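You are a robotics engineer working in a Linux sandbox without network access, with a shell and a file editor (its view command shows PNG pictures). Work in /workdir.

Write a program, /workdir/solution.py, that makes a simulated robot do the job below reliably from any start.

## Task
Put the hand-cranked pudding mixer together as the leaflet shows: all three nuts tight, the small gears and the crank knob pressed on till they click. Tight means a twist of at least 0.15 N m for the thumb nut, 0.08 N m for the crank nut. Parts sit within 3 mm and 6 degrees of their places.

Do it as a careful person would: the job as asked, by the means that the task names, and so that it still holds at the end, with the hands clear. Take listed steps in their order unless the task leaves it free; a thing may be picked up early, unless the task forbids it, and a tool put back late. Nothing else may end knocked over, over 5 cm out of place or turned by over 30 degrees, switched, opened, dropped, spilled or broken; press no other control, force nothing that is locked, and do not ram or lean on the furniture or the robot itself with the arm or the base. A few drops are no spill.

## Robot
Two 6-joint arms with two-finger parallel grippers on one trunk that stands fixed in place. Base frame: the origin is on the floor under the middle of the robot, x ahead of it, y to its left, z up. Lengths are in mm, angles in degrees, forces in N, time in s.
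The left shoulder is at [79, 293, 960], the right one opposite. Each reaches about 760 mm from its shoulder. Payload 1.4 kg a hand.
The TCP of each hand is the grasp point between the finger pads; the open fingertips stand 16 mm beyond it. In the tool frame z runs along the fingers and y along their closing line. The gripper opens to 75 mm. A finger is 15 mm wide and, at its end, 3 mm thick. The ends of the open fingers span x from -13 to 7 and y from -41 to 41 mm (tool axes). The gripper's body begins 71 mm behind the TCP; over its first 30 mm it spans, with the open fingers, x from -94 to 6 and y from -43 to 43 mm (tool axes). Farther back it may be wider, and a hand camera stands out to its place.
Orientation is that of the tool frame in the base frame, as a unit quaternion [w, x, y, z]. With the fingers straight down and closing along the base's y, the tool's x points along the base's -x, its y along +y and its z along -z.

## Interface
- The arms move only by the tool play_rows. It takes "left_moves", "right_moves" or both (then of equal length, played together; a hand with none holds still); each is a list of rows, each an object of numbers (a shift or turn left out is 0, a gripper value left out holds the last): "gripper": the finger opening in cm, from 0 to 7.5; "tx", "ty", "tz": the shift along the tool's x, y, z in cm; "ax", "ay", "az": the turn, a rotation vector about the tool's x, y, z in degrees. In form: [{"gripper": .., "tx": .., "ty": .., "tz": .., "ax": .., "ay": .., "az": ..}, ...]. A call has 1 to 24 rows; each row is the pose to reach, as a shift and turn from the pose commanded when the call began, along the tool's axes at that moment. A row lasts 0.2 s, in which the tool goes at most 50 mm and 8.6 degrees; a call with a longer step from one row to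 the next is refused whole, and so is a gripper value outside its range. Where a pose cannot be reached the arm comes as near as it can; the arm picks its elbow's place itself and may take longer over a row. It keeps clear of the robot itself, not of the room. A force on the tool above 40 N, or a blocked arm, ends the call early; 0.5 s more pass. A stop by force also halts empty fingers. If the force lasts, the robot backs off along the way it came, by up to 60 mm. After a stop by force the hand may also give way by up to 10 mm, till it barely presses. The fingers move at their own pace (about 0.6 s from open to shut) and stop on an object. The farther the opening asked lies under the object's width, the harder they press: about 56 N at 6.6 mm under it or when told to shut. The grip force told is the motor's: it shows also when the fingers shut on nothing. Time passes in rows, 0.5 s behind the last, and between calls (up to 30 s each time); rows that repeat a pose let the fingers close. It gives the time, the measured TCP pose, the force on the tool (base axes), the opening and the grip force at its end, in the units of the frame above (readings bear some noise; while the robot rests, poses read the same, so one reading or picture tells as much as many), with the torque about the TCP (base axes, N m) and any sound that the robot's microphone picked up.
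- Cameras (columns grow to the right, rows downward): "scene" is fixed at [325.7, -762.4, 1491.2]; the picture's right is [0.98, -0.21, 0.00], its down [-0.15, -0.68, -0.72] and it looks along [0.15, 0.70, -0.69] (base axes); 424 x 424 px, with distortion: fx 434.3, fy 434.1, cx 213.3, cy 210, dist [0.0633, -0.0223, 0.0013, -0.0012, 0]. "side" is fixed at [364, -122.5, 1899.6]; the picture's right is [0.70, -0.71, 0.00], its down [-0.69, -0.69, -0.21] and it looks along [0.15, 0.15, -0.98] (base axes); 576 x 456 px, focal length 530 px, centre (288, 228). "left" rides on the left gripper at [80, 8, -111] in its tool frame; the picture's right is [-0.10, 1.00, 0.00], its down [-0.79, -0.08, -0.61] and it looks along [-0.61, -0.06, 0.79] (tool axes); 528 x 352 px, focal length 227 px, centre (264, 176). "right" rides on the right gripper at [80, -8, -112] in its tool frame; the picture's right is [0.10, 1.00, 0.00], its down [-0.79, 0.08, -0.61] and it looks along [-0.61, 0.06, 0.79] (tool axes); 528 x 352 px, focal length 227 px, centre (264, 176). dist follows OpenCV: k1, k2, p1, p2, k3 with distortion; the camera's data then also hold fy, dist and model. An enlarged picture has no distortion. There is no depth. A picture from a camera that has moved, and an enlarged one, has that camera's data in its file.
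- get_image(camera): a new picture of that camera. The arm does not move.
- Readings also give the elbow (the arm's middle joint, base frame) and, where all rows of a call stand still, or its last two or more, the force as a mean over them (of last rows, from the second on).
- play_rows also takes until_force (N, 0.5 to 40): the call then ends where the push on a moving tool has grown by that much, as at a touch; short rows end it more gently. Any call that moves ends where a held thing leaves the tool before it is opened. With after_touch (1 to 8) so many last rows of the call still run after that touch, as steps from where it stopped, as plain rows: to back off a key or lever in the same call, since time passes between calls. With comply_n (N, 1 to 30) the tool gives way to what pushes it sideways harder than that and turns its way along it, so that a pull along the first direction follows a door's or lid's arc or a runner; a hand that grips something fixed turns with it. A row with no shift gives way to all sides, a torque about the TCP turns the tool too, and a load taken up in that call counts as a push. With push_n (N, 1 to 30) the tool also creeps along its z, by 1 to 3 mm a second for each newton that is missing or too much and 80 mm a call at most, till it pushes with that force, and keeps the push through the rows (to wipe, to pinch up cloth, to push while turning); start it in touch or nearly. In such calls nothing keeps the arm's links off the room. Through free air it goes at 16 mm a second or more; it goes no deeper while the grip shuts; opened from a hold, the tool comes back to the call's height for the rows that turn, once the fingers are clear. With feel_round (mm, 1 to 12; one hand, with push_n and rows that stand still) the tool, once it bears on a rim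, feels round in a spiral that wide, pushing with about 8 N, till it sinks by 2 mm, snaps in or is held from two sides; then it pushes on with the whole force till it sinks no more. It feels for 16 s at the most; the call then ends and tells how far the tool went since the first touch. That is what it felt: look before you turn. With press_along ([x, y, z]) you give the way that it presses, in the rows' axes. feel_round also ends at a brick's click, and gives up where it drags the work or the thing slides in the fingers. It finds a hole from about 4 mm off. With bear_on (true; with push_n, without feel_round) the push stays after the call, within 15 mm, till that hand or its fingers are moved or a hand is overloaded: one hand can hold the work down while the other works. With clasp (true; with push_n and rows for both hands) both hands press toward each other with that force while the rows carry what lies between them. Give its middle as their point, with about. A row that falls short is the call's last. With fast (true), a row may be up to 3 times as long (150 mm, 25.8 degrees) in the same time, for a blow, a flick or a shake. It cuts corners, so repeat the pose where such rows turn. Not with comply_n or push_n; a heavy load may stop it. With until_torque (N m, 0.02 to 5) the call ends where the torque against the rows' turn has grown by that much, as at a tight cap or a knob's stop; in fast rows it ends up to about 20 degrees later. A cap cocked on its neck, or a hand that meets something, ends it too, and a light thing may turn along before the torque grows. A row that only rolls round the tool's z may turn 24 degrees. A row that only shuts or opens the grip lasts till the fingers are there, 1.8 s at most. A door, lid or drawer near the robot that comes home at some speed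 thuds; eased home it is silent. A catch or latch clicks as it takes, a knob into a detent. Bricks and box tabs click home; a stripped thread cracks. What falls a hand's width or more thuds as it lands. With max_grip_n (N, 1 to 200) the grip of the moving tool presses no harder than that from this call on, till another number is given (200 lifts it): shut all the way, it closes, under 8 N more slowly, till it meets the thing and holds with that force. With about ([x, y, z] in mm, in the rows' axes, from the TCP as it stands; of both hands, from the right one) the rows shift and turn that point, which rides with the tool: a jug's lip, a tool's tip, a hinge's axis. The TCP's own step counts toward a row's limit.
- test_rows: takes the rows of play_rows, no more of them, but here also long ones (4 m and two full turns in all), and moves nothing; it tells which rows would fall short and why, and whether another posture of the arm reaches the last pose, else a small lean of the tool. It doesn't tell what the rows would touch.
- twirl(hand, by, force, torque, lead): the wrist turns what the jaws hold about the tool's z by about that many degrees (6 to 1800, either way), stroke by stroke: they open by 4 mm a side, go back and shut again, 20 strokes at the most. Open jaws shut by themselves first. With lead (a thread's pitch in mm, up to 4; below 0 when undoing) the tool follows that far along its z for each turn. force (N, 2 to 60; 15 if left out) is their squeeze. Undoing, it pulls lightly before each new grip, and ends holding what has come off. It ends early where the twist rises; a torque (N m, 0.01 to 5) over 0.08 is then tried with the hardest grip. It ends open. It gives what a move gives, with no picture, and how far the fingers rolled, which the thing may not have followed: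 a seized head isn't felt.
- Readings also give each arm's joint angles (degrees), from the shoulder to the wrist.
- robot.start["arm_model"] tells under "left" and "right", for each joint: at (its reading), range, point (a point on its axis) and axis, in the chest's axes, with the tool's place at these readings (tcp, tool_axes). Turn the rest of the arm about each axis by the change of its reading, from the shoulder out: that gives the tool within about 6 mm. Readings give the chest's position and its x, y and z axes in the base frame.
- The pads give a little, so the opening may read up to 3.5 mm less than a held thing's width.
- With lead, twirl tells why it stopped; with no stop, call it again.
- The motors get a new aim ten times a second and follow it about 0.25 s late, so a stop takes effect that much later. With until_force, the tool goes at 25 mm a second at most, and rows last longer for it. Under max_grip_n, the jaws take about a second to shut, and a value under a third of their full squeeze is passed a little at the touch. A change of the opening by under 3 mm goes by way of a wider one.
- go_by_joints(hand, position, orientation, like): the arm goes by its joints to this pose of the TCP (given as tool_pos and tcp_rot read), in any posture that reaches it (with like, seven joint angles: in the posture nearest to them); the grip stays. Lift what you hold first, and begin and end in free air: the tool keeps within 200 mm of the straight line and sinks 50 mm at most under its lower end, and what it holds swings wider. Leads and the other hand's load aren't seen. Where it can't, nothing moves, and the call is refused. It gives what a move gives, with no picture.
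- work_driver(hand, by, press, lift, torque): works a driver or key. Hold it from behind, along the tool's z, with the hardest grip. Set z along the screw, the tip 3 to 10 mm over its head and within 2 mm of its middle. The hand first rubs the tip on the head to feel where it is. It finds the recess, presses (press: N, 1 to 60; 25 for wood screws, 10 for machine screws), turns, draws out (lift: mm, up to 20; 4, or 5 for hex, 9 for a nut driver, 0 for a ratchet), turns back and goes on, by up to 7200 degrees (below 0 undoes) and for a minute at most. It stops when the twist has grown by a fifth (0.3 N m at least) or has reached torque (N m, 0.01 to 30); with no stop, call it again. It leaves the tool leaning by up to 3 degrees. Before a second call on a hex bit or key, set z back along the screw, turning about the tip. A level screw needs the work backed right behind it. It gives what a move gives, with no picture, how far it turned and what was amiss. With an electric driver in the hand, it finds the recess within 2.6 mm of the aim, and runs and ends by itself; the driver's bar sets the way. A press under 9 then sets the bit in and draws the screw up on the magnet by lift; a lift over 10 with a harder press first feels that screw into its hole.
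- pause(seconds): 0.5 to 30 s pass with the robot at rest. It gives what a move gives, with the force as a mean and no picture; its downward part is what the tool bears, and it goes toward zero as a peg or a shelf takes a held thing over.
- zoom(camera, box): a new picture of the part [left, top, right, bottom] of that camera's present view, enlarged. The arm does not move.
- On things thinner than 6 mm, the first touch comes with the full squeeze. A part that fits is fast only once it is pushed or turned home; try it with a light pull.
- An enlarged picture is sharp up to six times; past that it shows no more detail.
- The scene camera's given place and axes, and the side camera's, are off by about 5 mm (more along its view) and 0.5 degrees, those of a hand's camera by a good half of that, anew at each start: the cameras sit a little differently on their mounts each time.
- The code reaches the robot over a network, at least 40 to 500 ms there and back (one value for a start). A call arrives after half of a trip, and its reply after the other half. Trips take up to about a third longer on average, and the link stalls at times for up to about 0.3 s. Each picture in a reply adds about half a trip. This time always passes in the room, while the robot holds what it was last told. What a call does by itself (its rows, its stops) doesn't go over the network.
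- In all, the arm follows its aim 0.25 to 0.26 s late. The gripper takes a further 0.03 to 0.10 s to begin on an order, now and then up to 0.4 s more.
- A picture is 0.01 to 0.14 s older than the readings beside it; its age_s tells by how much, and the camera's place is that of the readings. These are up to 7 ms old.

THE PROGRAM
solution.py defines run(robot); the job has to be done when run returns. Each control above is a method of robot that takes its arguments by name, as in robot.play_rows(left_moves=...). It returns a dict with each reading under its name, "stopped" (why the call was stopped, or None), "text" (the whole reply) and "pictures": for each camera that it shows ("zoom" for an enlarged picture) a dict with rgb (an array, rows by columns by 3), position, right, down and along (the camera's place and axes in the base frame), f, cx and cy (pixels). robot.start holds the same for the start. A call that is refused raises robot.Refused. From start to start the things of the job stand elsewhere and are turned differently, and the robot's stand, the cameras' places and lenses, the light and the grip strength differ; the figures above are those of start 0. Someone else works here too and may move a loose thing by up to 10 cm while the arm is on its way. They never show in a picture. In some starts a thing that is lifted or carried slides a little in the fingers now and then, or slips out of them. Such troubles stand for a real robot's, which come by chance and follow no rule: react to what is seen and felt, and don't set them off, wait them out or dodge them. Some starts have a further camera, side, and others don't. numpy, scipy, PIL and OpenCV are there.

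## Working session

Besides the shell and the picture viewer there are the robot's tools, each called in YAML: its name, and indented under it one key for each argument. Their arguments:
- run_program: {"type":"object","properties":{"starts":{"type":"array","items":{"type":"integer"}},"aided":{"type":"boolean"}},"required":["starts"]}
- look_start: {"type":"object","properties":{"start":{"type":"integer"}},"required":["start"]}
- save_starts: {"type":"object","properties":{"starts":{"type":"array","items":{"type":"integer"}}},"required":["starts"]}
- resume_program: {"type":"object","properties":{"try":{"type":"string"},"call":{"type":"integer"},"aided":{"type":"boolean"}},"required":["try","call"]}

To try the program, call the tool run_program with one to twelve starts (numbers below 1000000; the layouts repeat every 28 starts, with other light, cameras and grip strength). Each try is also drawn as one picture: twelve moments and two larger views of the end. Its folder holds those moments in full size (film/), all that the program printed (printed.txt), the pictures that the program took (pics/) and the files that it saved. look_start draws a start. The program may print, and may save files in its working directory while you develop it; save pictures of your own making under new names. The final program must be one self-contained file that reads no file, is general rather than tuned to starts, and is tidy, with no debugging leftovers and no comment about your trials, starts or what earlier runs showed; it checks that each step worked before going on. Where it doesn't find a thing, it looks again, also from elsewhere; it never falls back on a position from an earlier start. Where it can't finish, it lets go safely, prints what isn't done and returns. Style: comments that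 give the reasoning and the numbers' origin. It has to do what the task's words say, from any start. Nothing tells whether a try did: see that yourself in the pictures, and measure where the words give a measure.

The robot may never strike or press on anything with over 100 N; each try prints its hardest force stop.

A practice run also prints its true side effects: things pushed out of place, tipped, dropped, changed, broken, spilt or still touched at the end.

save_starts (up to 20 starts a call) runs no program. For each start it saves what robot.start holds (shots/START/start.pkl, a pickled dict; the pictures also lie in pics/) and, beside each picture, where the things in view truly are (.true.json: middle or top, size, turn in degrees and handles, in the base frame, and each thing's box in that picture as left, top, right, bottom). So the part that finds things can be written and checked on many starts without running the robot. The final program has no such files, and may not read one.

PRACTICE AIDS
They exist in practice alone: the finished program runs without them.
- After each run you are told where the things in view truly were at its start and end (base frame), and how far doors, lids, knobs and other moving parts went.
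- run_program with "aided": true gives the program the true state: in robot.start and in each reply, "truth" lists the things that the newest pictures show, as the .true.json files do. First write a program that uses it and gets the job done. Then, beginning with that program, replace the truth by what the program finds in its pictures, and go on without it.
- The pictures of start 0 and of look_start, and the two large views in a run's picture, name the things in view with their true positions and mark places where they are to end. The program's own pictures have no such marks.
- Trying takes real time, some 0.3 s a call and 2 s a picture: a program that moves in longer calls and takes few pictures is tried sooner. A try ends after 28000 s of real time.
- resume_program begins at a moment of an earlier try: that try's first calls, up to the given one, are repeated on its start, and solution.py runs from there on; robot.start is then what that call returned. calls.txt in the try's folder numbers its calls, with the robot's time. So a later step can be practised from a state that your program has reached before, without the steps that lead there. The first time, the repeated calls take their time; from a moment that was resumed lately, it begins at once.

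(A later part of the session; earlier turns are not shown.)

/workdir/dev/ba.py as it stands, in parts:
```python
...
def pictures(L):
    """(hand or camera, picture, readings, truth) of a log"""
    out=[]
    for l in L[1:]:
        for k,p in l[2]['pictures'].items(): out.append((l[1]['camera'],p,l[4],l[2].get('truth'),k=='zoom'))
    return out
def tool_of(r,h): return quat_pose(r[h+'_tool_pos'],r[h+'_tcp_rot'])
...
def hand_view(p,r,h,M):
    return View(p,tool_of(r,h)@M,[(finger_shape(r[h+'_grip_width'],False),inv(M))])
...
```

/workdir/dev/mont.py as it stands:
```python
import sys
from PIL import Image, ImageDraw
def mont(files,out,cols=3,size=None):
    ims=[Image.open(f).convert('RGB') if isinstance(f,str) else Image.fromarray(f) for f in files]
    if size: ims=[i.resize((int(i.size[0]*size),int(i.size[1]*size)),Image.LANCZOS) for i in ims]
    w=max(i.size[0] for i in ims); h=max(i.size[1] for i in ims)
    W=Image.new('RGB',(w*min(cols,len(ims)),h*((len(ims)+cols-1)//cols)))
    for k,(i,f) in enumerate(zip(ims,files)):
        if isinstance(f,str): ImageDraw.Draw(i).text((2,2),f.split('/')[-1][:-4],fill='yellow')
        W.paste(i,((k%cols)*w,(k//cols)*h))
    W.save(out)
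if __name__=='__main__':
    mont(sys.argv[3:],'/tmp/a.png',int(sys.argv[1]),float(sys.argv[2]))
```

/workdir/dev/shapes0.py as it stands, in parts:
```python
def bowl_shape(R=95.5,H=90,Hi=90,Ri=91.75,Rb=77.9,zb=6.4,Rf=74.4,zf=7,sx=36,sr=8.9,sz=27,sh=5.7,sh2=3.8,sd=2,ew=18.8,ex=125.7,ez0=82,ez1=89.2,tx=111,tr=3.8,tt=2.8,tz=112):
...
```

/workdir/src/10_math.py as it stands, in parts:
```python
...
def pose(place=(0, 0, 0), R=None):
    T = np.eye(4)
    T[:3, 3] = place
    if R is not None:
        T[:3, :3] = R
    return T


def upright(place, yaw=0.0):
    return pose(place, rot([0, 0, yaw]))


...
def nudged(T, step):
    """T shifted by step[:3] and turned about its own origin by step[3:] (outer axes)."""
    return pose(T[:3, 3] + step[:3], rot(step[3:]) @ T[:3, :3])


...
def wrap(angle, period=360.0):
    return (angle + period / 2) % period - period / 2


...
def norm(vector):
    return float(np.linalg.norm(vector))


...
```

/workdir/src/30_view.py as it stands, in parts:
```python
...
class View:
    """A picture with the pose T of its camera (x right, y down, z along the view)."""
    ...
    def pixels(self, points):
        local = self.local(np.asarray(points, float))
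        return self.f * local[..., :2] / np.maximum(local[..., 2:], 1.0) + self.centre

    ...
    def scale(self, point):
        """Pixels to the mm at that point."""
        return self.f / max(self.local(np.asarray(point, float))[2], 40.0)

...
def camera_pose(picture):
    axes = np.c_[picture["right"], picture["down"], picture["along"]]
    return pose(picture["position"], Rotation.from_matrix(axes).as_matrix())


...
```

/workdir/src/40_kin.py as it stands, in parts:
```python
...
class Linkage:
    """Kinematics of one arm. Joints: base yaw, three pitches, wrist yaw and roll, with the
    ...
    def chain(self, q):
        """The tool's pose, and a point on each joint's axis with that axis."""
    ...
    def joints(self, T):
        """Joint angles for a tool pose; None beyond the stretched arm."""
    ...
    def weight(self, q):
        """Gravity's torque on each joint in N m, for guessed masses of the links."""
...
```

```bash
cd /workdir; cat dev/lib.py dev/ba.py dev/shapes0.py dev/base0.py dev/kin0.py
```

```text
import glob, pickle, json, sys, os
_src=''.join(open(f).read() for f in sorted(glob.glob('/workdir/src/*.py')))
exec(compile(_src,'src','exec'))
from PIL import Image, ImageDraw
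sys.path.insert(0,'/workdir/dev')
from mont import mont
def draw(view,items,up=1,things=(),gain=1.0):
    im=np.clip(view.rgb*float(gain),0,255).astype(np.uint8)
    im=cv2.resize(im,None,fx=up,fy=up,interpolation=cv2.INTER_CUBIC)
    for k,(shape,T) in enumerate(items):
        p,t,w=view.outline(shape,T,list(things)+[i for j,i in enumerate(items) if j!=k])
        if len(p)==0: continue
        for u in (view.pixels(apply(T,p))+.5)*up-.5:
            cv2.circle(im,(int(round(u[0]*16)),int(round(u[1]*16))),8*(up>1)+4,[(255,0,255),(255,255,0),(0,255,255)][k%3],-1,cv2.LINE_AA,4)
    return im
def quat_pose(p,q): return pose(p,Rotation.from_quat([q[1],q[2],q[3],q[0]]).as_matrix())
def topview(view,T,z,ext,res,gain=1.):
    xs=np.arange(ext[0],ext[1],res); ys=np.arange(ext[3],ext[2],-res)
    X,Y=np.meshgrid(xs,ys); P=apply(T,np.stack([X,Y,0*X+z],-1))
    return np.clip(sample(view.rgb,view.pixels(P))*float(gain),0,255).astype(np.uint8)
def bundle(build,P,free,groups,reaches,psig=3.0,verbose=True):
    """groups: dict(T,anchor,spread,obs=[(view,key,things)]); build(key,P)->Shape"""
    P=dict(P); n=len(free); P0=dict(P)
    for reach in reaches:
        cache={}
        def shapes(key):
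            if key not in cache:
                cache[key]=[build(key,P)]+[build(key,{**P,k:P[k]+1e-4}) for k in free]
            return cache[key]
        data=[]
        for g in groups:
            T=g['T']; R=[]
            for view,key,things in g['obs']:
                S=shapes(key); eye=apply(inv(T),view.eye)
                p,t,w=S[0].edges(eye); sh=view.shows(apply(T,p),[(S[0],T),*things])
                if sh.sum()<4: continue
                D=[]
                for s in S[1:]:
                    q=s.edges(eye)[0]
                    D.append((q-p)[sh]/1e-4 if q.shape==p.shape else np.zeros((sh.sum(),3)))
                pts=apply(T,p[sh]); px,nr=view.across(pts,t[sh]@T[:3,:3].T); loc=view.local(pts); sc=view.f/loc[:,2]
                sway=(np.c_[nr,-(nr*loc[:,:2]).sum(1)/loc[:,2]]*sc[:,None])@view.T[:3,:3].T
                rows=np.c_[sway,np.radians(np.cross(pts-T[:3,3],sway)),np.array([((d@T[:3,:3].T)*sway).sum(1) for d in D]).T.reshape(len(pts),n)]
                o,st=view.steps_near(px,nr,max(3,reach*np.median(sc)))
                R.append((rows,o,st,w[sh],sc))
            data.append([np.concatenate(x) for x in zip(*R)] if R else None)
        dP=np.zeros(n); steps=[np.zeros(6) for g in groups]
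        for width in (.6,.5,.4,.3,.3):
            H=np.eye(n)/psig**2; b=np.array([P0[k]-P[k] for k in free])/psig**2; back=[]
            for g,d,s in zip(groups,data,steps):
                if d is None: back.append(None); g['score']=0; continue
                rows,o,st,w,sc=d; sig=np.maximum(width*reach*sc,.7); miss=o-(rows@np.r_[s,dP])[:,None]
                like=st*np.exp(-.5*(miss/sig[:,None])**2); share=like/(like.sum(1,keepdims=True)+.15)*(w/sig**2)[:,None]
                I=rows.T@(rows*share.sum(1)[:,None]); r=rows.T@(share*o).sum(1)
                pr=np.diag(np.array(g['spread'],float)**-2); Ai=np.linalg.inv(I[:6,:6]+pr); r6=r[:6]+pr@gap(g['anchor'],g['T'])
                H+=I[6:,6:]-I[6:,:6]@Ai@I[:6,6:]; b+=r[6:]-I[6:,:6]@Ai@r6; back.append((Ai,r6,I[:6,6:]))
                g['score']=float((st*np.exp(-.5*(miss/np.maximum(.3*sc,.9)[:,None])**2)).max(1)@w/w.sum())
            dP=np.linalg.solve(H,b)
            steps=[np.zeros(6) if k is None else k[0]@(k[1]-k[2]@dP) for k in back]
        for k,d in zip(free,dP): P[k]+=float(d)
        for g,s in zip(groups,steps): g['T']=nudged(g['T'],s)
        if verbose: print(reach,round(np.mean([g['score'] for g in groups]),3),end='; ')
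    sd=np.sqrt(np.diag(np.linalg.inv(H)))
    print(); print(', '.join(f'{k}={P[k]:.2f}'+(f'(±{s:.1f})' if s>.15 else '') for k,s in zip(free,sd)))
    return P
import inspect
def defaults(f): return {k:float(v.default) for k,v in inspect.signature(f).parameters.items() if v.default is not inspect._empty}
def pictures(L):
    """(hand or camera, picture, readings, truth) of a log"""
    out=[]
    for l in L[1:]:
        for k,p in l[2]['pictures'].items(): out.append((l[1]['camera'],p,l[4],l[2].get('truth'),k=='zoom'))
    return out
def tool_of(r,h): return quat_pose(r[h+'_tool_pos'],r[h+'_tcp_rot'])
def mount(L,h):
    """true camera pose in the tool frame from the first full pictures"""
    vs=[View(p,inv(tool_of(r,h))@camera_pose(p)) for c,p,r,_,z in pictures(L) if c==h and not z and r[h+'_grip_width']>74][:8]
    s=L[0][2]; M=inv(tool_of(s,h))@camera_pose(s['pictures'][h]); vs.append(View(s['pictures'][h],M))
    for v in vs: v.T=M
    F=finger_shape(75)
    f=max((fit(vs,F,pose([dx,dy,0]),[3,3,3,.25,.25,.25],reach=3,anchor=np.eye(4)) for dx in(-4,0,4) for dy in(-4,0,4)),key=lambda f:f.score)
    return inv(f.T)@M
def hand_view(p,r,h,M):
    return View(p,tool_of(r,h)@M,[(finger_shape(r[h+'_grip_width'],False),inv(M))])
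def swing_search(v,shape,T,deg=8,st=1.):
    a=np.arange(-deg,deg+.01,st); C=[v.T@pose(R=rot([x,y,0]))@inv(v.T)@T for x in a for y in a]
    sc=v.agreement(shape,T,np.array(C),2.5); return [C[i] for i in np.argsort(-sc)[:3]]
def load_cal(step=1):
    G=pickle.load(open('/tmp/cal.pkl','rb')); out=[]; k=0
    for s in (2,5,8,9,10,15):
        L=pickle.load(open(f'/workdir/runs/006_start{s}/log.pkl','rb'))
        for h in('left','right'):
            PP=[x for x in pictures(L) if x[0]==h]
            for a,b in zip(PP[::2],PP[1::2]):
                g=G[k]; k+=1
                if k%step==0:
                    g['obs']=[(hand_view(x[1],x[2],h,g['M']),0,()) for x in(a,b)]; g['truth']=L[0][2]['truth']; out.append(g)
    return out
def bowl_shape(R=95.5,H=90,Hi=90,Ri=91.75,Rb=77.9,zb=6.4,Rf=74.4,zf=7,sx=36,sr=8.9,sz=27,sh=5.7,sh2=3.8,sd=2,ew=18.8,ex=125.7,ez0=82,ez1=89.2,tx=111,tr=3.8,tt=2.8,tz=112):
    s=Shape(2.5)
    s.cone(Rb,zb,R,H,foot=.5,filled=False)
    s.circle(Ri,Hi); s.circle(Rf,zf)
    o0,o1,i0,i1=ring(Rb,32),ring(R,32),ring(Rf+1.5,32),ring(Ri+1,32)
    for k in range(32):
        j=[k,(k+1)%32]; s.solid(np.r_[at_height(o0[j],zb),at_height(o1[j],H),at_height(i0[j],zf),at_height(i1[j],H)])
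    s.solid(np.r_[at_height(i0,zf-3),at_height(i0,zf)])
    s.pitch=1.2
    for g in(-1,1):
        s.cone(sr,zf,sr,sz,(g*sx,0),foot=.3); s.circle(sh,sz,(g*sx,0)); s.circle(sh2,sz-sd,(g*sx,0),.5)
        x0=math.sqrt(R*R-ew*ew)
        s.solid(np.r_[at_height(box(g*x0,g*ex,-ew,ew),ez0),at_height(box(g*x0,g*ex,-ew,ew),ez1)])
        for z in(ez0,ez1):
            s.line([g*ex,-ew+2,z],[g*ex,ew-2,z],.5)
            for y in(-ew,ew): s.line([g*(x0+2),y,z],[g*(ex-2),y,z],.5)
        s.cone(tr,ez1,tr,tz-1,(g*tx,0),top=0,foot=0); s.circle(tt,tz,(g*tx,0),.5)
    return s
import numpy as np, pickle, time, math
from scipy.spatial.transform import Rotation as Rot
def q2R(q): return Rot.from_quat([q[1],q[2],q[3],q[0]]).as_matrix()
def R2q(R):
    q=Rot.from_matrix(R).as_quat(); return [float(q[3]),float(q[0]),float(q[1]),float(q[2])]
def rv(v): return Rot.from_rotvec(np.radians(v)).as_matrix()
DOWN=np.diag([-1.,1.,-1.])
def ori(yaw,tilt=0.):
    # tilt>0: fingers point forward (away from camera side)
    return rv([0,0,yaw])@rv([0,-tilt,0])@DOWN
LOG=[]
class Bot:
    def __init__(s,robot):
        s.r=robot; s.last=robot.start; s.cmd={}
        for h in('left','right'):
            s.cmd[h]=(np.array(s.last[h+'_tool_pos'],float),q2R(s.last[h+'_tcp_rot']))
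        LOG.append(('start',{},robot.start,None))
    def call(s,name,**kw):
        t=time.time()
        r=getattr(s.r,name)(**kw)
        if 'left_tool_pos' in r: s.last=r
        LOG.append((name,kw,r,{h:(c[0].copy(),c[1].copy()) for h,c in s.cmd.items()},dict(s.last,pictures=None),time.time()-t))
        return r
    def pose(s,h): return np.array(s.last[h+'_tool_pos'],float),q2R(s.last[h+'_tcp_rot'])
    def move(s,h,p,R=None,grip=None,step=40.,hold=1,**kw):
        p=np.array(p,float)
        while True:
            p0,R0=s.cmd[h]
            if R is None: R=R0
            d=R0.T@(p-p0); a=np.degrees(Rot.from_matrix(R0.T@R).as_rotvec())
            n=max(1,int(math.ceil(max(np.linalg.norm(d)/step,np.linalg.norm(a)/8.))))
            m=min(n,24-hold)
            rows=[]
            for i in list(range(1,m+1))+[m]*hold:
                f=i/n; row=dict(zip(('tx','ty','tz','ax','ay','az'),[float(x) for x in np.r_[d*f/10,a*f]]))
                if grip is not None: row['gripper']=grip/10
                rows.append(row)
            f=m/n
            s.cmd[h]=(p0+R0@d*f,R0@rv(a*f))
            r=s.call('play_rows',**{h+'_moves':rows},**kw)
            if r['stopped']: print('STOP',r['stopped']); return r
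            if m==n: return r
    def err(s,h):
        p,R=s.pose(h); c,C=s.cmd[h]
        return np.round(p-c,1),np.round(np.degrees(Rot.from_matrix(R@C.T).as_rotvec()),2)
def save(name='log.pkl'):
    pickle.dump(LOG,open(name,'wb'))
def proj(cam,P):
    d=np.array(P,float)-cam['position']; z=d@cam['along']
    return np.stack([cam['cx']+cam['f']*(d@cam['right'])/z,cam['cy']+cam['f']*(d@cam['down'])/z],-1)
def zoom_at(b,name,cam,P,k):
    H,W=cam['rgb'].shape[:2]; u,v=proj(cam,P); w,h=W/k/2,H/k/2
    u=min(max(u,w),W-w); v=min(max(v,h),H-h)
    return b.call('zoom',camera=name,box=[int(u-w),int(v-h),int(u-w)+int(2*w),int(v-h)+int(2*h)])
class Kin:
    def __init__(s,m,chest):
        k=[0,1,3,4,5,6]
        s.at=np.array(m['at'])[k]; s.pt=np.array(m['point'])[k]+chest; s.ax=np.array(m['axis'])[k]; s.ax/=np.linalg.norm(s.ax,axis=1)[:,None]
        s.rng=np.array(m['range'])[k]; s.tcp=np.array(m['tcp'])+chest; s.R=Rot.from_matrix(np.array(m['tool_axes']).T).as_matrix()
    def fk(s,q):
        R=np.eye(3); t=np.zeros(3); P=[];A=[]
        for i in range(6):
            P.append(R@s.pt[i]+t); A.append(R@s.ax[i])
            M=rv(s.ax[i]*(q[i]-s.at[i])); t=t+R@(s.pt[i]-M@s.pt[i]); R=R@M
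        return R@s.tcp+t,R@s.R,np.array(P),np.array(A)
    def ik(s,p,R,q=(0,40,80,50,90,0)):
        q=np.array(q,float)
        for it in range(40):
            t,M,P,A=s.fk(q); e=np.r_[p-t,200*Rot.from_matrix(R@M.T).as_rotvec()]
            if np.linalg.norm(e)<.05: return q
            J=np.c_[np.cross(A,t-P),200*A].T
            d=np.degrees(np.linalg.solve(J.T@J+25*np.eye(6),J.T@e)); d*=min(1,25/np.abs(d).max())
            q=np.clip(q+d,np.maximum(s.rng[:,0]+2,[-999,-999,24,-999,-999,-999]),s.rng[:,1]-2)
        return None
```

View /workdir/start0/pics/000_scene.png

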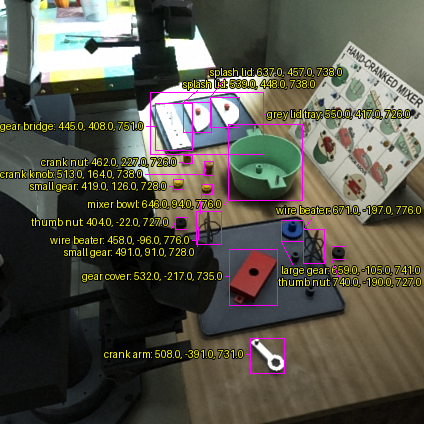

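View /workdir/start0/pics/000_side.png

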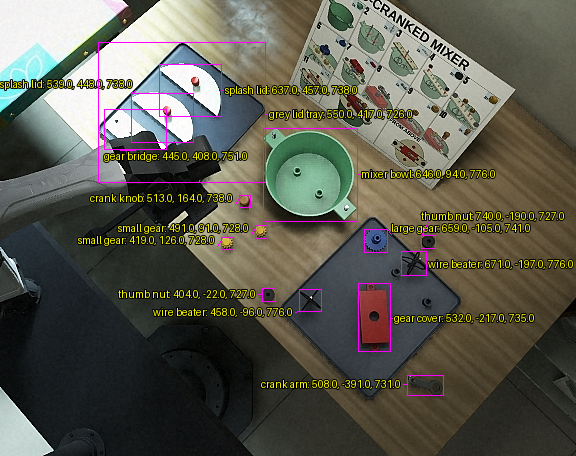

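```bash
cd /workdir; cat dev/armfit.py; for r in runs/*; do echo $r $(ls $r/pics | wc -l) $(du -sm $r | cut -f1); done; df -h /workdir /tmp | cat; ls /tmp/*.py /tmp/*.pkl; python3 - <<'E'
import pickle
for s in range(20):
    d=pickle.load(open(f'/workdir/shots/{s}/start.pkl','rb'))
    import json,glob
    t={}
    for f in glob.glob(f'/workdir/shots/{s}/pics/*.true.json'):
        j=json.load(open(f))
        if s==0 and not t: print(str(j)[:900])
        for x in (j if isinstance(j,list) else j.get('things',[])): t[x['name']]=x
    print(s,' '.join(f"{k.replace(' ','')[:9]}({x['centre'][0]:.0f},{x['centre'][1]:.0f})" for k,x in sorted(t.items()) if 'centre' in x))
E
```

```text
class Kin:
    def __init__(s,m,chest=np.array([0,0,960.])):
        k=[0,1,3,4,5,6]
        s.at=np.array(m['at'])[k]; s.pt=np.array(m['point'])[k]+chest; s.ax=unit(np.array(m['axis'])[k])
        s.T=pose(np.array(m['tcp'])+chest,Rotation.from_matrix(np.array(m['tool_axes']).T).as_matrix())
    def fk(s,q):
        T=np.eye(4); P=[];A=[]
        for i in range(6):
            P.append(apply(T,s.pt[i])); A.append(T[:3,:3]@s.ax[i])
            M=rot(s.ax[i]*(q[i]-s.at[i])); T=T@pose(s.pt[i]-M@s.pt[i],M)
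        return T@s.T,np.array(P),np.array(A)
def torques(T,P,A):
    ms=[(1,1.4,(P[1]+P[2])/2),(2,1.0,(P[2]+P[3])/2),(3,.45,P[4]),(4,.4,P[5]),(5,.7,apply(T,[-44,0,-95]))]
    return np.array([sum(np.cross(c-P[j],[0,0,-9.81*m])@A[j] for k,m,c in ms if k>=j)/1000 for j in range(6)])
runs/002_start0 28 9
runs/003_start0 24 13
runs/004_start0 102 46
runs/005_start2 28 15
runs/006_start10 192 83
runs/006_start15 192 82
runs/006_start2 192 80
runs/006_start5 192 81
runs/006_start8 192 83
runs/006_start9 192 81
runs/007_start10 94 42
runs/007_start2 94 41
Filesystem      Size  Used Avail Use% Mounted on
/dev/vda        252G  2.1G   80G   3% /
/dev/vda        252G  2.1G   80G   3% /
/tmp/cal.pkl
/tmp/cal2.pkl
/tmp/fing.pkl
/tmp/m.py
{'time_s': 0.0, 'things': [{'name': 'mixer bowl', 'centre': [646.0, 94.0, 776.0], 'size': [252.0, 191.0, 112.0], 'yaw': -92.0, 'tilt': 0, 'foot_top_z': [720.0, 832.0], 'box': [263, 128, 357, 221]}, {'name': 'wire beater', 'centre': [671.0, -197.0, 776.0], 'size': [45.0, 45.0, 104.0], 'yaw': -117.0, 'tilt': 0, 'foot_top_z': [724.0, 828.0], 'box': [401, 251, 426, 275]}, {'name': 'wire beater', 'centre': [458.0, -96.0, 776.0], 'size': [45.0, 45.0, 104.0], 'yaw': 52.0, 'tilt': 0, 'foot_top_z': [724.0, 828.0], 'box': [299, 289, 321, 311]}, {'name': 'gear bridge', 'centre': [445.0, 408.0, 751.0], 'size': [252.0, 56.0, 54.0], 'yaw': -85.0, 'tilt': 0, 'foot_top_z': [724.0, 778.0], 'box': [104, 109, 166, 149]}, {'name': 'large gear', 'centre': [659.0, -105.0, 741.0], 'size': [47.0, 46.0, 34.0], 'yaw': 22.0, 'tilt': 0, 'foot_top_z': [724.0, 758.0], 'box': [364, 229, 387, 252]}, {'name': 'gear cove
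0 crankarm(508,-391) crankknob(513,164) cranknut(462,227) gearbridg(445,408) gearcover(532,-217) greylidtr(550,417) largegear(659,-105) mixerbowl(646,94) smallgear(491,91) splashlid(637,457) thumbnut(740,-190) wirebeate(458,-96)
1 crankarm(444,-357) crankknob(563,266) cranknut(336,192) gearbridg(434,408) gearcover(417,118) greylidtr(537,389) largegear(693,-168) mixerbowl(583,82) smallgear(320,-234) splashlid(632,405) thumbnut(457,-88) wirebeate(574,-316)
2 crankarm(591,-408) crankknob(383,146) cranknut(304,227) gearbridg(382,428) gearcover(442,-217) greygeart(448,-196) largegear(673,-215) mixerbowl(549,99) smallgear(375,66) splashlid(574,477) thumbnut(308,-41) wirebeate(322,-326)
3 crankarm(454,-262) crankknob(415,80) cranknut(351,93) gearbridg(351,406) gearcover(465,-148) greygeart(448,-196) largegear(375,-8) mixerbowl(560,86) smallgear(357,172) splashlid(547,433) thumbnut(567,-99) wirebeate(607,-302)
4 crankarm(372,-493) crankknob(654,-35) cranknut(278,-112) gearbridg(377,83) gearcover(463,-533) greylidtr(462,79) largegear(619,-334) mixerbowl(455,-184) smallgear(432,-750) splashlid(553,110) thumbnut(396,-664) wirebeate(433,-377)
5 crankarm(446,-261) crankknob(400,288) gearbridg(312,511) gearcover(448,-51) greygeart(448,-96) greylidtr(417,510) largegear(386,232) mixerbowl(540,208) smallgear(400,105) splashlid(507,542) thumbnut(300,173) wirebeate(537,-288)
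6 crankarm(431,-340) crankknob(705,246) cranknut(734,184) gearbridg(413,309) gearcover(549,-288) greylidtr(518,308) largegear(399,-33) mixerbowl(606,5) smallgear(638,-459) splashlid(608,339) thumbnut(361,-293) wirebeate(767,-191)
7 crankarm(582,-310) crankknob(429,-66) cranknut(416,157) gearbridg(457,355) gearcover(624,-172) greygeart(548,-246) largegear(671,-325) mixerbowl(635,46) smallgear(498,-76) splashlid(632,448) thumbnut(475,-473) wirebeate(377,-150)
8 crankarm(453,-410) crankknob(400,-43) cranknut(324,53) gearbridg(339,329) gearcover(443,-297) greygeart(448,-246) largegear(646,-195) mixerbowl(548,44) smallgear(375,-368) splashlid(532,376) thumbnut(361,-438) wirebeate(284,-270)
9 crankarm(382,73) crankknob(654,333) cranknut(413,232) gearbridg(323,428) gearcover(443,-131) greygeart(448,-146) largegear(326,154) mixerbowl(548,144) smallgear(388,-312) splashlid(515,476) thumbnut(503,-332) wirebeate(602,-286)
10 crankarm(499,-228) crankknob(270,349) cranknut(334,142) gearbridg(363,431) gearcover(443,-92) greylidtr(467,443) largegear(628,-30) mixerbowl(548,144) smallgear(662,-229) splashlid(554,485) thumbnut(574,-308) wirebeate(552,-58)
11 crankarm(587,-409) crankknob(433,131) cranknut(384,339) gearbridg(477,379) gearcover(548,-201) greygeart(548,-246) largegear(404,-13) mixerbowl(602,29) smallgear(380,-73) splashlid(674,393) thumbnut(417,-143) wirebeate(718,-202)
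12 crankarm(461,-450) crankknob(493,22) cranknut(499,170) gearbridg(464,353) gearcover(385,35) greygeart(548,-246) largegear(562,-334) mixerbowl(641,50) smallgear(484,-201) splashlid(657,396) thumbnut(516,-156) wirebeate(377,-423)
13 crankarm(363,-454) crankknob(400,125) cranknut(318,175) gearbridg(409,324) gearcover(498,-251) greygeart(498,-296) largegear(407,-18) mixerbowl(580,7) smallgear(413,-177) splashlid(603,364) thumbnut(314,-382) wirebeate(625,-373)
14 crankarm(386,-239) crankknob(458,43) cranknut(364,188) gearbridg(421,443) gearcover(498,-101) greylidtr(526,445) largegear(416,-43) mixerbowl(609,151) smallgear(447,-363) splashlid(616,478) thumbnut(562,-207) wirebeate(640,-219)
15 crankarm(444,-170) crankknob(627,304) cranknut(665,358) gearbridg(328,351) gearcover(361,-53) greygeart(448,-246) largegear(672,-269) mixerbowl(553,47) smallgear(566,-412) splashlid(524,376) thumbnut(490,-410) wirebeate(417,-270)
16 crankarm(613,-457) crankknob(351,114) cranknut(319,347) gearbridg(408,351) gearcover(517,-225) greylidtr(512,358) largegear(426,61) mixerbowl(584,59) smallgear(393,-5) splashlid(600,397) thumbnut(375,-54) wirebeate(633,-327)
17 crankarm(313,-445) crankknob(281,-14) cranknut(363,169) gearbridg(349,382) gearcover(414,-309) greylidtr(453,369) largegear(368,-5) mixerbowl(548,44) smallgear(315,156) splashlid(546,389) thumbnut(493,-450) wirebeate(675,-328)
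18 crankarm(392,6) crankknob(456,309) cranknut(443,217) gearbridg(399,537) gearcover(354,224) greylidtr(502,517) largegear(468,-92) mixerbowl(598,194) smallgear(715,-43) splashlid(596,530) thumbnut(381,-139) wirebeate(447,-258)
19 crankarm(407,-151) crankknob(369,274) cranknut(513,402) gearbridg(371,497) gearcover(498,-51) greygeart(498,-96) largegear(364,88) mixerbowl(595,201) smallgear(467,134) splashlid(586,517) thumbnut(316,-86) wirebeate(439,-238)
```

```bash
cd /workdir; cat > /tmp/m.py <<'E'
exec(open('/workdir/dev/lib.py').read()); exec(open('/workdir/dev/ba.py').read())
import collections
for run in ['003_start0','004_start0','007_start2','007_start10']:
    try: L=pickle.load(open(f'runs/{run}/log.pkl','rb'))
    except Exception as e: print(run,e); continue
    tr=L[0][2]['truth']; tr=tr['things'] if isinstance(tr,dict) else tr
    c=collections.Counter()
    for cam,p,r,t,z in pictures(L):
        if not z: continue
        v=View(p); best=min(tr,key=lambda x:norm(v.pixels(np.array(x['centre']))-v.size/2))
        c[cam,best['name'],round(v.scale(np.array(best['centre'])))]+=1
    print(run,dict(c))
E
python3 /tmp/m.py; cat solution.py | tail -45
```

```text
003_start0 {('right', 'crank arm', 3): 1, ('right', 'gear cover', 3): 1}
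def proj(cam,P):
    d=np.array(P,float)-cam['position']; z=d@cam['along']
    return np.stack([cam['cx']+cam['f']*(d@cam['right'])/z,cam['cy']+cam['f']*(d@cam['down'])/z],-1)
def zoom_at(b,name,cam,P,k):
    H,W=cam['rgb'].shape[:2]; u,v=proj(cam,P); w,h=W/k/2,H/k/2
    u=min(max(u,w),W-w); v=min(max(v,h),H-h)
    return b.call('zoom',camera=name,box=[int(u-w),int(v-h),int(u-w)+int(2*w),int(v-h)+int(2*h)])
class Kin:
    def __init__(s,m,chest):
        k=[0,1,3,4,5,6]
        s.at=np.array(m['at'])[k]; s.pt=np.array(m['point'])[k]+chest; s.ax=np.array(m['axis'])[k]; s.ax/=np.linalg.norm(s.ax,axis=1)[:,None]
        s.rng=np.array(m['range'])[k]; s.tcp=np.array(m['tcp'])+chest; s.R=Rot.from_matrix(np.array(m['tool_axes']).T).as_matrix()
    def fk(s,q):
        R=np.eye(3); t=np.zeros(3); P=[];A=[]
        for i in range(6):
            P.append(R@s.pt[i]+t); A.append(R@s.ax[i])
            M=rv(s.ax[i]*(q[i]-s.at[i])); t=t+R@(s.pt[i]-M@s.pt[i]); R=R@M
        return R@s.tcp+t,R@s.R,np.array(P),np.array(A)
    def ik(s,p,R,q=(0,40,80,50,90,0)):
        q=np.array(q,float)
        for it in range(40):
            t,M,P,A=s.fk(q); e=np.r_[p-t,200*Rot.from_matrix(R@M.T).as_rotvec()]
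            if np.linalg.norm(e)<.05: return q
            J=np.c_[np.cross(A,t-P),200*A].T
            d=np.degrees(np.linalg.solve(J.T@J+25*np.eye(6),J.T@e)); d*=min(1,25/np.abs(d).max())
            q=np.clip(q+d,np.maximum(s.rng[:,0]+2,[-999,-999,24,-999,-999,-999]),s.rng[:,1]-2)
        return None
def run(robot):
    b=Bot(robot)
    try:
        for h,sg in(('left',1),('right',-1)): b.move(h,[230,sg*480,960],ori(sg*40))
        for h,sg in(('left',1),('right',-1)):
            b.move(h,[520,sg*60+100,930],ori(-sg*10,35))
            for g in (75,60,45,30,15,8,0):
                b.move(h,b.cmd[h][0],grip=g,hold=5)
                b.call('get_image',camera=h); b.call('zoom',camera=h,box=[176,110,352,227])
                if g<31: b.call('zoom',camera=h,box=[220,130,308,189])
            b.move(h,[230,sg*480,960],ori(sg*40),grip=40)
        b.move('left',[400,120,900],ori(0),grip=30)
        for p,o in(([400,-110,900],ori(90,50)),([300,-80,900],ori(55,50)),([480,-80,900],ori(105,50))):
            b.move('right',p,o,grip=75); c=b.call('get_image',camera='right')['pictures']['right']; zoom_at(b,'right',c,[400,120,940],2)
        s=robot.start['pictures']
        b.move('right',[230,-480,960],ori(-40))
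        zoom_at(b,'scene',s['scene'],[400,120,980],3)
    finally: save()Traceback (most recent call last):
  File "/tmp/m.py", line 6, in <module>
    tr=L[0][2]['truth']; tr=tr['things'] if isinstance(tr,dict) else tr
       ~~~~~~~^^^^^^^^^
KeyError: 'truth'
```

```bash
cd /workdir; cat > /tmp/m.py <<'E'
exec(open('/workdir/dev/lib.py').read()); exec(open('/workdir/dev/ba.py').read())
L=pickle.load(open('runs/006_start2/log.pkl','rb'))
s=L[0][2]
print(s['arm_model']['left']); print({k:v for k,v in s.items() if k not in('pictures','truth','arm_model','text')})
for cam,p,r,t,z in pictures(L)[:2]:
    print({k:v for k,v in p.items() if k!='rgb'}); print(r[cam+'_tool_pos'],r[cam+'_tcp_rot'],r[cam+'_joint angles'])
print({k:v for k,v in s['pictures']['scene'].items() if k!='rgb'})
for h in('left','right'):
    Ms=[inv(tool_of(r,c))@camera_pose(p) for c,p,r,t,z in pictures(L) if c==h]
    G=np.array([gap(M,Ms[0]) for M in Ms]); print(Ms[0].round(4),G.mean(0).round(3),G.std(0).round(3))
print(s['truth'] if isinstance(s['truth'],list) else s['truth'].keys())
E
python3 /tmp/m.py | cut -c1-1500
```

```text
{'at': [30.71, 15.15, 0.0, 90.99, 73.52, 89.7, 30.48], 'range': [[-148.0, 173.0], [-88.0, 118.0], [0.0, 0.0], [2.0, 175.0], [-88.0, 88.0], [2.0, 178.0], [-118.0, 118.0]], 'point': [[60.0, 300.0, -40.9], [77.2, 289.8, 0.0], [77.2, 289.8, 0.0], [136.5, 254.5, 254.8], [353.2, 125.8, 244.4], [387.5, 105.4, 170.6], [353.6, 125.3, 135.1]], 'axis': [[0.0, 0.0, -1.0], [0.5107, 0.8597, 0.0], [0.0, 0.0, 0.0], [0.5107, 0.8597, 0.0], [0.5107, 0.8597, 0.0], [0.8597, -0.5107, 0.006], [-0.0025, 0.0076, 1.0]], 'slides': [False, False, False, False, False, False, False], 'tcp': [310.0, 124.5, 4.0], 'tool_axes': [[-1.0, 0.0041, -0.0025], [0.0042, 1.0, -0.0076], [0.0025, -0.0076, -1.0]]}
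{'stopped': None, 'time': 0.0, 'left_tool_pos': [310.0, 124.4, 963.9], 'left_tcp_rot': [0.001, 0.002, 1.0, -0.003], 'left_contact_force': [-0.4, 0.3, -0.4], 'left_moment': [-0.01, -0.04, 0.01], 'left_grip_width': 75.0, 'left_grip_force': 0.0, 'left_joint angles': [30.7, 15.1, 0.0, 91.0, 73.5, 89.7, 30.5], 'left_elbow': [136.0, 254.9, 1214.9], 'right_tool_pos': [309.0, -127.1, 964.0], 'right_tcp_rot': [0.001, -0.003, 1.0, 0.004], 'right_contact_force': [-0.5, 0.0, 0.2], 'right_moment': [0.0, 0.0, 0.02], 'right_grip_width': 75.0, 'right_grip_force': 0.0, 'right_joint angles': [30.5, 14.7, 0.0, 91.6, 73.4, 89.7, 30.2], 'right_elbow': [135.2, -256.1, 1215.0], 'chest position': [0.2, 0.0, 960.0], 'chest axes': [[1.0, 0.0, 0.0], [0.0, 1.0, 0.0], [0.0, 0.0, 1.0]]}
{'position': array([ 219.5,  949.5, 1423.8]), 'right': array([-0.9626, -0.2709,  0.    ]), 'down': array([-0.1578,  0.5608, -0.8128]), 'along': array([ 0.2202, -0.7824, -0.5825]), 'f': 1406.3, 'cx': 321.6, 'cy': 218.5, 'age_s': 0.103}Traceback (most recent call last):
  File "/tmp/m.py", line 6, in <module>
    print({k:v for k,v in p.items() if k!='rgb'}); print(r[cam+'_tool_pos'],r[cam+'_tcp_rot'],r[cam+'_joint angles'])
                                                         ~^^^^^^^^^^^^^^^^^
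KeyError: 'scene_tool_pos'
```

```bash
cd /workdir; cat > /tmp/m.py <<'E'
exec(open('/workdir/dev/lib.py').read()); exec(open('/workdir/dev/ba.py').read())
L=pickle.load(open('runs/006_start2/log.pkl','rb'))
s=L[0][2]
print({k:v for k,v in s['pictures']['scene'].items() if k!='rgb'})
print({k:v for k,v in s['pictures']['left'].items() if k!='rgb'})
for h in('left','right'):
    Ms=[inv(tool_of(r,c))@camera_pose(p) for c,p,r,t,z in pictures(L) if c==h]
    G=np.array([gap(M,Ms[0]) for M in Ms]); print(nudged(Ms[0],G.mean(0)).round(4),G.std(0).round(3))
print([ (round(p['age_s'],2),p['f']) for c,p,r,t,z in pictures(L)[:12]])
print([l[2]['text'] for l in L[1:] if l[0]=='play_rows'][3])
E
python3 /tmp/m.py | cut -c1-1500
```

```text
{'position': array([ 219.5,  949.5, 1423.8]), 'right': array([-0.9626, -0.2709,  0.    ]), 'down': array([-0.1578,  0.5608, -0.8128]), 'along': array([ 0.2202, -0.7824, -0.5825]), 'f': 437.2, 'cx': 213.3, 'cy': 210.0, 'fy': 437.0, 'dist': array([ 0.0633, -0.0223,  0.0013, -0.0012,  0.    ]), 'model': 'radial', 'age_s': 0.103}
{'position': array([ 230.6,  133.1, 1076. ]), 'right': array([ 0.1021,  0.9947, -0.0077]), 'down': array([ 0.7855, -0.0759,  0.6143]), 'along': array([ 0.6105, -0.0688, -0.7891]), 'f': 227.3, 'cx': 264.0, 'cy': 176.0, 'age_s': 0.099}
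[[-9.790000e-02 -7.872000e-01 -6.089000e-01  7.930530e+01]
 [ 9.952000e-01 -7.710000e-02 -6.040000e-02  7.764400e+00]
 [ 6.000000e-04 -6.119000e-01  7.910000e-01 -1.117948e+02]
 [ 0.000000e+00  0.000000e+00  0.000000e+00  1.000000e+00]] [0.355 0.601 0.25  0.062 0.05  0.041]
[[ 9.720000e-02 -7.874000e-01 -6.088000e-01  8.057550e+01]
 [ 9.953000e-01  7.700000e-02  5.930000e-02 -7.686000e+00]
 [ 2.000000e-04 -6.117000e-01  7.911000e-01 -1.123289e+02]
 [ 0.000000e+00  0.000000e+00  0.000000e+00  1.000000e+00]] [0.303 0.503 0.253 0.05  0.036 0.047]
[(0.1, 1406.3), (0.12, 437.2), (0.11, 1335.4), (0.12, 417.3), (0.1, 227.3), (0.11, 560.7), (0.11, 227.3), (0.11, 553.0), (0.11, 227.3), (0.12, 506.3), (0.12, 227.3), (0.13, 645.1)]
time: 14.8
left_tool_pos: [309.5, 236.1, 990.5]
left_tcp_rot: [0.246, -0.249, 0.937, 0.001]
left_contact_force: [-1.0, 0.0, -1.8]
left_mean force: [-1.61, 0.56, -1.62]
left_moment: [-0.03, -0.03, -0.04]
left_grip_width: 75.0
left_grip_force: 0.0
left_joint angles: [17.3, -19.2, 0.0, 119.6, 55.0, 104.8, 43.8]
left_elbow: [-4.1, 320.0, 1209.1]
right_tool_pos: [227.7, -481.1, 959.6]
right_tcp_rot: [0.001, 0.346, 0.938, -0.003]
right_contact_force: [-1.4, 0.8, -0.2]
right_mean force: [-0.72, 1.17, -0.26]
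right_moment: [-0.04, -0.02, -0.05]
right_grip_width: 75.0
right_grip_force: 0.0
right_joint angles: [-46.1, 4.0, 0.0, 105.0, 70.8, 90.3, -5.6]
right_elbow: [87.0, -328.1, 1223.1]
left joints allow a turn about the tool's z of: [180.0, -70.0]
chest position: [0.2, 0.0, 960.0]
chest axes: [[1.0, 0.0, 0.0], [0.0, 1.0, 0.0], [0.0, 0.0, 1.0]]
```

```bash
cd /workdir; cat > /tmp/m.py <<'E'
exec(open('/workdir/dev/lib.py').read()); exec(open('/workdir/dev/ba.py').read())
for f in('cal','cal2'):
    G=pickle.load(open(f'/tmp/{f}.pkl','rb')); print(len(G),{k:(v.shape if hasattr(v,'shape') and v.ndim else str(v)[:100]) for k,v in G[0].items()})
E
python3 /tmp/m.py | cut -c1-1500
```

```text
264 {'T': (4, 4), 'anchor': (4, 4), 'spread': '[30, 30, 30, 6, 6, 6]', 's': '2', 'h': 'left', 'r': '{\'stopped\': None, \'text\': "time: 10.8\\nleft_tool_pos: [336.4, 167.1, 965.6]\\nleft_tcp_rot: [0.256, 0', 'M': (4, 4), 'score': '0.716094462570063', 'info': (6, 6), 'truth': "[{'name': 'mixer bowl', 'centre': [549.0, 99.0, 776.0], 'size': [252.0, 191.0, 112.0], 'yaw': -90.0,"}
264 {'T': (4, 4), 'anchor': (4, 4), 'spread': '[30, 30, 30, 6, 6, 6]', 's': '2', 'h': 'left', 'r': '{\'stopped\': None, \'text\': "time: 10.8\\nleft_tool_pos: [336.4, 167.1, 965.6]\\nleft_tcp_rot: [0.256, 0', 'M': (4, 4), 'score': '0.716094462570063', 'info': (6, 6), 'truth': "[{'name': 'mixer bowl', 'centre': [549.0, 99.0, 776.0], 'size': [252.0, 191.0, 112.0], 'yaw': -90.0,", 'q': (6,), 'dir': (6,), 'fkerr': (6,), 'Tr': (4, 4), 'true': (4, 4), 'e': (6,), 'J': (6, 6), 'tau': (6,)}
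```

```bash
cd /workdir; cat > /tmp/m.py <<'E'
exec(open('/workdir/dev/lib.py').read()); exec(open('/workdir/dev/ba.py').read()); exec(open('/workdir/dev/shapes0.py').read())
G=pickle.load(open('/tmp/cal2.pkl','rb')); out=[]; k=0
B=bowl_shape(Ri=91.77,Rf=74.3,zf=7.2,sz=27.1,sh=5.56,ez0=82.1,ez1=89.3,tt=2.88)
for s in (2,5,8,9,10,15):
    L=pickle.load(open(f'/workdir/runs/006_start{s}/log.pkl','rb')); st=L[0][2]
    for h in('left','right'):
        m=st['arm_model'][h]; T0=pose(np.array(m['tcp'])+[0,0,960],Rotation.from_matrix(np.array(m['tool_axes']).T).as_matrix())
        Mn=inv(T0)@camera_pose(st['pictures'][h])
        PP=[x for x in pictures(L) if x[0]==h]
        for a,b in zip(PP[::2],PP[1::2]):
            g=G[k]; k+=1
            v=hand_view(b[1],b[2],h,g['M'])
            f=fit([v],B,g['T'],[10,10,10,3,3,3],reach=1.5)
            R=v.T[:3,:3]; RR=np.kron(np.eye(2),R)
            out.append(dict(s=s,h=h,read=camera_pose(b[1])@inv(Mn),M=g['M'],Z=inv(v.T)@f.T,info=RR.T@f.info@RR,score=f.score,truth=[t for t in st['truth'] if t['name']=='mixer bowl'][0]))
    print(s,Mn[:3,3].round(2),np.round([o['score'] for o in out[-44:]],2).tolist())
pickle.dump(out,open('/tmp/cal3.pkl','wb'))
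E
time python3 /tmp/m.py | cut -c1-400
```

```text
2 [  80.86   -8.49 -111.98] [0.77, 0.74, 0.83, 0.73, 0.78, 0.75, 0.76, 0.77, 0.75, 0.78, 0.76, 0.79, 0.74, 0.78, 0.77, 0.77, 0.76, 0.78, 0.75, 0.76, 0.74, 0.73, 0.69, 0.74, 0.77, 0.76, 0.75, 0.74, 0.72, 0.71, 0.69, 0.79, 0.75, 0.73, 0.7, 0.75, 0.78, 0.74, 0.76, 0.74, 0.72, 0.73, 0.77, 0.77]
5 [  80.78   -7.09 -112.11] [0.82, 0.82, 0.84, 0.81, 0.83, 0.8, 0.81, 0.81, 0.81, 0.83, 0.78, 0.81, 0.8, 0.83, 0.8, 0.83, 0.83, 0.81, 0.84, 0.81, 0.83, 0.81, 0.79, 0.8, 0.8, 0.8, 0.81, 0.78, 0.81, 0.79, 0.79, 0.81, 0.79, 0.81, 0.81, 0.79, 0.81, 0.74, 0.8, 0.79, 0.77, 0.8, 0.79, 0.81]
8 [  79.19   -7.94 -111.88] [0.78, 0.8, 0.79, 0.82, 0.78, 0.81, 0.78, 0.8, 0.84, 0.77, 0.77, 0.82, 0.8, 0.8, 0.81, 0.8, 0.8, 0.79, 0.8, 0.77, 0.8, 0.78, 0.71, 0.68, 0.77, 0.74, 0.77, 0.7, 0.78, 0.73, 0.71, 0.79, 0.77, 0.76, 0.73, 0.75, 0.75, 0.78, 0.78, 0.71, 0.71, 0.76, 0.72, 0.71]
9 [  79.37   -8.93 -111.88] [0.79, 0.79, 0.79, 0.75, 0.78, 0.78, 0.79, 0.8, 0.76, 0.74, 0.75, 0.77, 0.77, 0.77, 0.77, 0.77, 0.76, 0.8, 0.77, 0.77, 0.73, 0.78, 0.75, 0.81, 0.74, 0.73, 0.77, 0.74, 0.74, 0.73, 0.79, 0.79, 0.77, 0.8, 0.76, 0.75, 0.81, 0.75, 0.83, 0.78, 0.82, 0.8, 0.79, 0.8]
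10 [  80.82   -8.1  -111.99] [0.82, 0.79, 0.8, 0.84, 0.83, 0.81, 0.84, 0.8, 0.79, 0.79, 0.79, 0.79, 0.8, 0.82, 0.8, 0.83, 0.8, 0.83, 0.81, 0.78, 0.8, 0.8, 0.83, 0.8, 0.8, 0.8, 0.79, 0.75, 0.81, 0.81, 0.79, 0.77, 0.81, 0.8, 0.77, 0.82, 0.83, 0.8, 0.79, 0.78, 0.78, 0.83, 0.82, 0.82]
15 [  79.6    -6.82 -111.97] [0.77, 0.78, 0.74, 0.77, 0.78, 0.79, 0.74, 0.81, 0.85, 0.78, 0.77, 0.79, 0.77, 0.81, 0.78, 0.79, 0.79, 0.8, 0.8, 0.77, 0.81, 0.8, 0.76, 0.74, 0.76, 0.77, 0.72, 0.74, 0.77, 0.76, 0.76, 0.74, 0.75, 0.76, 0.71, 0.78, 0.72, 0.73, 0.75, 0.71, 0.74, 0.74, 0.75, 0.74]
real	0m7.392s
user	0m7.154s
sys	0m0.352s
```

```bash
cd /workdir; cat > /tmp/m.py <<'E'
exec(open('/workdir/dev/lib.py').read()); exec(open('/workdir/dev/ba.py').read())
np.set_printoptions(suppress=True,linewidth=200)
L=pickle.load(open('runs/007_start2/log.pkl','rb')); st=L[0][2]
for h in ('left','right'):
    print(h,(inv(tool_of(st,h))@camera_pose(st['pictures'][h]))[:3,3].round(2))
    for c,p,r,t,z in pictures(L)[:60:2]:
        if c==h: print('  ',z,p['position'],r[h+'_tool_pos'],(inv(tool_of(r,h))@camera_pose(p))[:3,3].round(2))
for s in range(8):
    st=pickle.load(open(f'shots/{s}/start.pkl','rb'))
    print(s,[(inv(tool_of(st,h))@camera_pose(st['pictures'][h]))[:3,3].round(2) for h in('left','right')])
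E
python3 /tmp/m.py | cut -c1-400
```

```text
left [  79.21    7.71 -112.31]
   False [395.  190.4 976.8] [520.3, 160.4, 930.2] [  79.09    7.6  -111.62]
   False [395.1 190.1 975.5] [520.4, 160.0, 929.1] [  79.01    7.71 -111.61]
   False [395.  189.4 975.3] [520.3, 159.7, 929.1] [  78.86    7.81 -111.52]
   False [396.7 189.8 975.7] [522.3, 160.4, 930.0] [  79.11    7.7  -111.4 ]
   True [396.7 189.8 975.7] [522.3, 160.4, 930.0] [  79.11    7.7  -111.4 ]
   True [395.9 190.9 974.8] [521.6, 160.8, 928.7] [  79.31    7.92 -111.71]
   False [396.6 189.9 975.6] [522.0, 159.9, 929.9] [  79.08    7.89 -111.35]
   True [396.7 189.9 975.6] [522.0, 159.9, 929.9] [  79.      7.9  -111.29]
   True [396.3 190.8 974.9] [521.7, 160.7, 928.8] [  78.86    7.98 -111.69]
right [  80.93   -8.22 -111.83]
   False [392.7  12.8 975.2] [520.0, 44.1, 930.1] [  80.43   -8.14 -112.62]
   False [392.7  13.1 975.1] [519.9, 43.9, 929.7] [  80.29   -8.5  -112.56]
   False [392.5  13.2 975.1] [519.6, 44.1, 929.6] [  80.62   -8.37 -112.29]
   False [391.3  11.9 972.7] [518.1, 42.4, 926.2] [  80.55   -8.28 -112.31]
   True [391.2  11.9 972.8] [518.1, 42.4, 926.2] [  80.57   -8.26 -112.45]
   True [390.8  12.2 971.9] [517.5, 42.3, 925.5] [  80.68   -7.89 -111.99]
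   False [391.2  12.2 972.4] [518.2, 42.4, 925.8] [  80.61   -7.95 -112.48]
   True [391.3  12.2 972.4] [518.2, 42.4, 925.8] [  80.53   -7.97 -112.42]
   True [390.8  12.1 972. ] [518.0, 42.6, 925.5] [  80.87   -8.21 -112.54]
   False [ 407.8 -248.3  911.6] [401.5, -111.1, 900.4] [  80.11   -6.61 -111.93]
   False [ 224.9 -198.5  909.5] [297.6, -81.0, 898.5] [  80.63   -7.64 -112.49]
   False [ 519.9 -212.5  914.6] [478.2, -81.6, 903.1] [  79.83   -6.61 -112.21]
0 [array([  80.96,    7.62, -112.16]), array([  79.66,   -7.  , -112.14])]
1 [array([  80.8 ,    7.42, -112.18]), array([  79.99,   -6.77, -111.79])]
2 [array([  79.21,    7.71, -112.31]), array([  80.93,   -8.22, -111.83])]
3 [array([  79.13,    7.81, -112.15]), array([  81.08,   -8.24, -111.89])]
4 [array([  80.16,    7.31, -112.09]), array([  80.66,   -7.53, -112.02])]
5 [array([  80.2 ,    7.23, -111.93]), array([  80.94,   -6.96, -112.28])]
6 [array([  80.69,    8.22, -111.88]), array([  79.38,   -8.07, -111.58])]
7 [array([  80.46,    8.08, -112.01]), array([  79.  ,   -8.25, -112.27])]
```

```bash
cd /workdir; cat > /tmp/m.py <<'E'
exec(open('/workdir/dev/lib.py').read())
np.set_printoptions(suppress=True,linewidth=220,precision=2)
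G=pickle.load(open('/tmp/cal3.pkl','rb'))
def truly(lk,q,w,e):
    T,P,A=lk.chain(q+e[6:12]+e[12:18]*w)
    return nudged(pose(lk.base),e[:6])@pose(-lk.base)@T@pose(e[21:24],rot(e[18:21]))
def test(sig,mean,verbose=False):
    tot=0; R=[]; E=[]
    for s in (2,5,8,9,10,15):
      for h,sg in(('left',1),('right',-1)):
        lk=Linkage([60,300*sg,960]); g=[x for x in G if x['s']==s and x['h']==h]
        t=g[0]['truth']; B0=upright([*t['centre'][:2],720],t['yaw'])
        qs=[lk.joints(x['read']) for x in g]; ws=[lk.weight(q) for q in qs]
        def res(p,raw=False):
            e=mean+p[:24]*sig; B=nudged(B0,np.r_[p[24:26]*.3,0,0,0,p[26]*.3]); out=[]
            for x,q,w in zip(g,qs,ws):
                C=truly(lk,q,w,e)@x['M']; d=gap(C@x['Z'],B); d[5]=wrap(d[5],180); out.append(d)
            out=np.array(out)
            return out if raw else np.r_[(out/[.3,.3,.3,.05,.05,.05]).ravel(),p]
        r=least_squares(res,np.zeros(27)); tot+=r.cost; R.append(res(r.x,True)); E.append(mean+r.x[:24]*sig)
        if verbose: print(s,h[0],E[-1],round(r.cost))
    print(round(tot),np.concatenate(R).std(0)); E=np.array(E); print(' mean',E.mean(0)); print(' sd',E.std(0))
    return E
sig=np.r_[15,15,10,.7,.7,0,2,2,2,4,4,4,0,.2,.2,.5,.7,0,.3,.3,0,0,0,0]; mean=np.zeros(24)
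test(sig,mean,True)
E
time python3 /tmp/m.py | cut -c1-400
```

```text
2 l [ 2.65 -3.81 -0.59  0.01 -0.65  0.   -0.1  -0.35  0.93  0.36  1.22  1.11  0.    0.05 -0.06  0.38 -0.6   0.   -0.23  0.03  0.    0.    0.    0.  ] 209
2 r [ 9.35 -2.04 -2.4  -0.07 -1.07  0.   -0.79  0.67 -0.58  2.23  2.62 -0.67  0.    0.04  0.08  0.23 -1.13  0.   -0.09  0.    0.    0.    0.    0.  ] 218
5 l [ 2.4   2.55 -0.29  0.15 -0.62  0.   -0.24  0.36  0.2   0.38 -0.68  3.43  0.    0.02 -0.01  0.25 -0.72  0.   -0.01  0.04  0.    0.    0.    0.  ] 188
5 r [-2.78  1.09 -0.28 -0.28 -1.19  0.   -0.32  1.   -1.46  0.55 -0.14  1.27  0.    0.02  0.21  0.1  -0.87  0.    0.22  0.04  0.    0.    0.    0.  ] 214
8 l [ 2.    4.34 -4.03 -0.18 -0.86  0.   -0.34  0.27 -0.36  0.92  0.03 -3.6   0.    0.03 -0.    0.37 -1.11  0.   -0.21  0.01  0.    0.    0.    0.  ] 239
8 r [-7.78  1.31  1.9  -0.23 -0.71  0.   -0.11  0.28 -0.36 -1.68  0.38 -2.13  0.    0.03  0.08  0.23 -0.63  0.   -0.02 -0.07  0.    0.    0.    0.  ] 253
9 l [ 1.16 -2.93 -0.47 -0.   -0.77  0.   -0.64  0.17 -0.01  0.27  2.27  0.26  0.    0.04  0.03  0.28 -1.11  0.   -0.12 -0.05  0.    0.    0.    0.  ] 177
9 r [ 6.92  3.88 -0.68 -0.1  -0.88  0.    0.23  0.46  0.74  1.47 -1.38 -3.2   0.    0.03 -0.11  0.45 -0.65  0.    0.16 -0.04  0.    0.    0.    0.  ] 243
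10 l [-15.09   2.44   0.93   0.08  -0.75   0.     0.3   -0.04   0.85  -3.73  -1.24  -1.52   0.     0.04  -0.1    0.32  -0.99   0.     0.05  -0.02   0.     0.     0.     0.  ] 220
10 r [14.46 -1.43 -4.42 -0.18 -0.37  0.   -0.4   0.32 -0.35  4.14  1.41 -0.63  0.    0.02 -0.02  0.44 -1.51  0.   -0.1  -0.06  0.    0.    0.    0.  ] 345
15 l [17.76  0.77 -5.82 -0.29 -1.14  0.   -0.26  0.27 -0.01  4.37  1.69 -5.39  0.    0.04  0.06  0.42 -0.89  0.   -0.32 -0.06  0.    0.    0.    0.  ] 317
15 r [-12.45  -3.92   1.97  -0.48  -0.43   0.    -0.12  -0.36   0.02  -3.3    0.87   1.96   0.     0.04   0.03   0.23  -0.32   0.    -0.11  -0.02   0.     0.     0.     0.  ] 355
2977 [0.63 0.87 0.4  0.06 0.06 0.11]
 mean [ 1.55  0.19 -1.18 -0.13 -0.79  0.   -0.23  0.25 -0.03  0.5   0.59 -0.76  0.    0.03  0.02  0.31 -0.88  0.   -0.06 -0.02  0.    0.    0.    0.  ]
 sd [9.58 2.8  2.38 0.17 0.25 0.   0.3  0.37 0.65 2.4  1.26 2.44 0.   0.01 0.08 0.1  0.3  0.   0.15 0.04 0.   0.   0.   0.  ]
real	0m7.512s
user	0m7.446s
sys	0m0.029s
```

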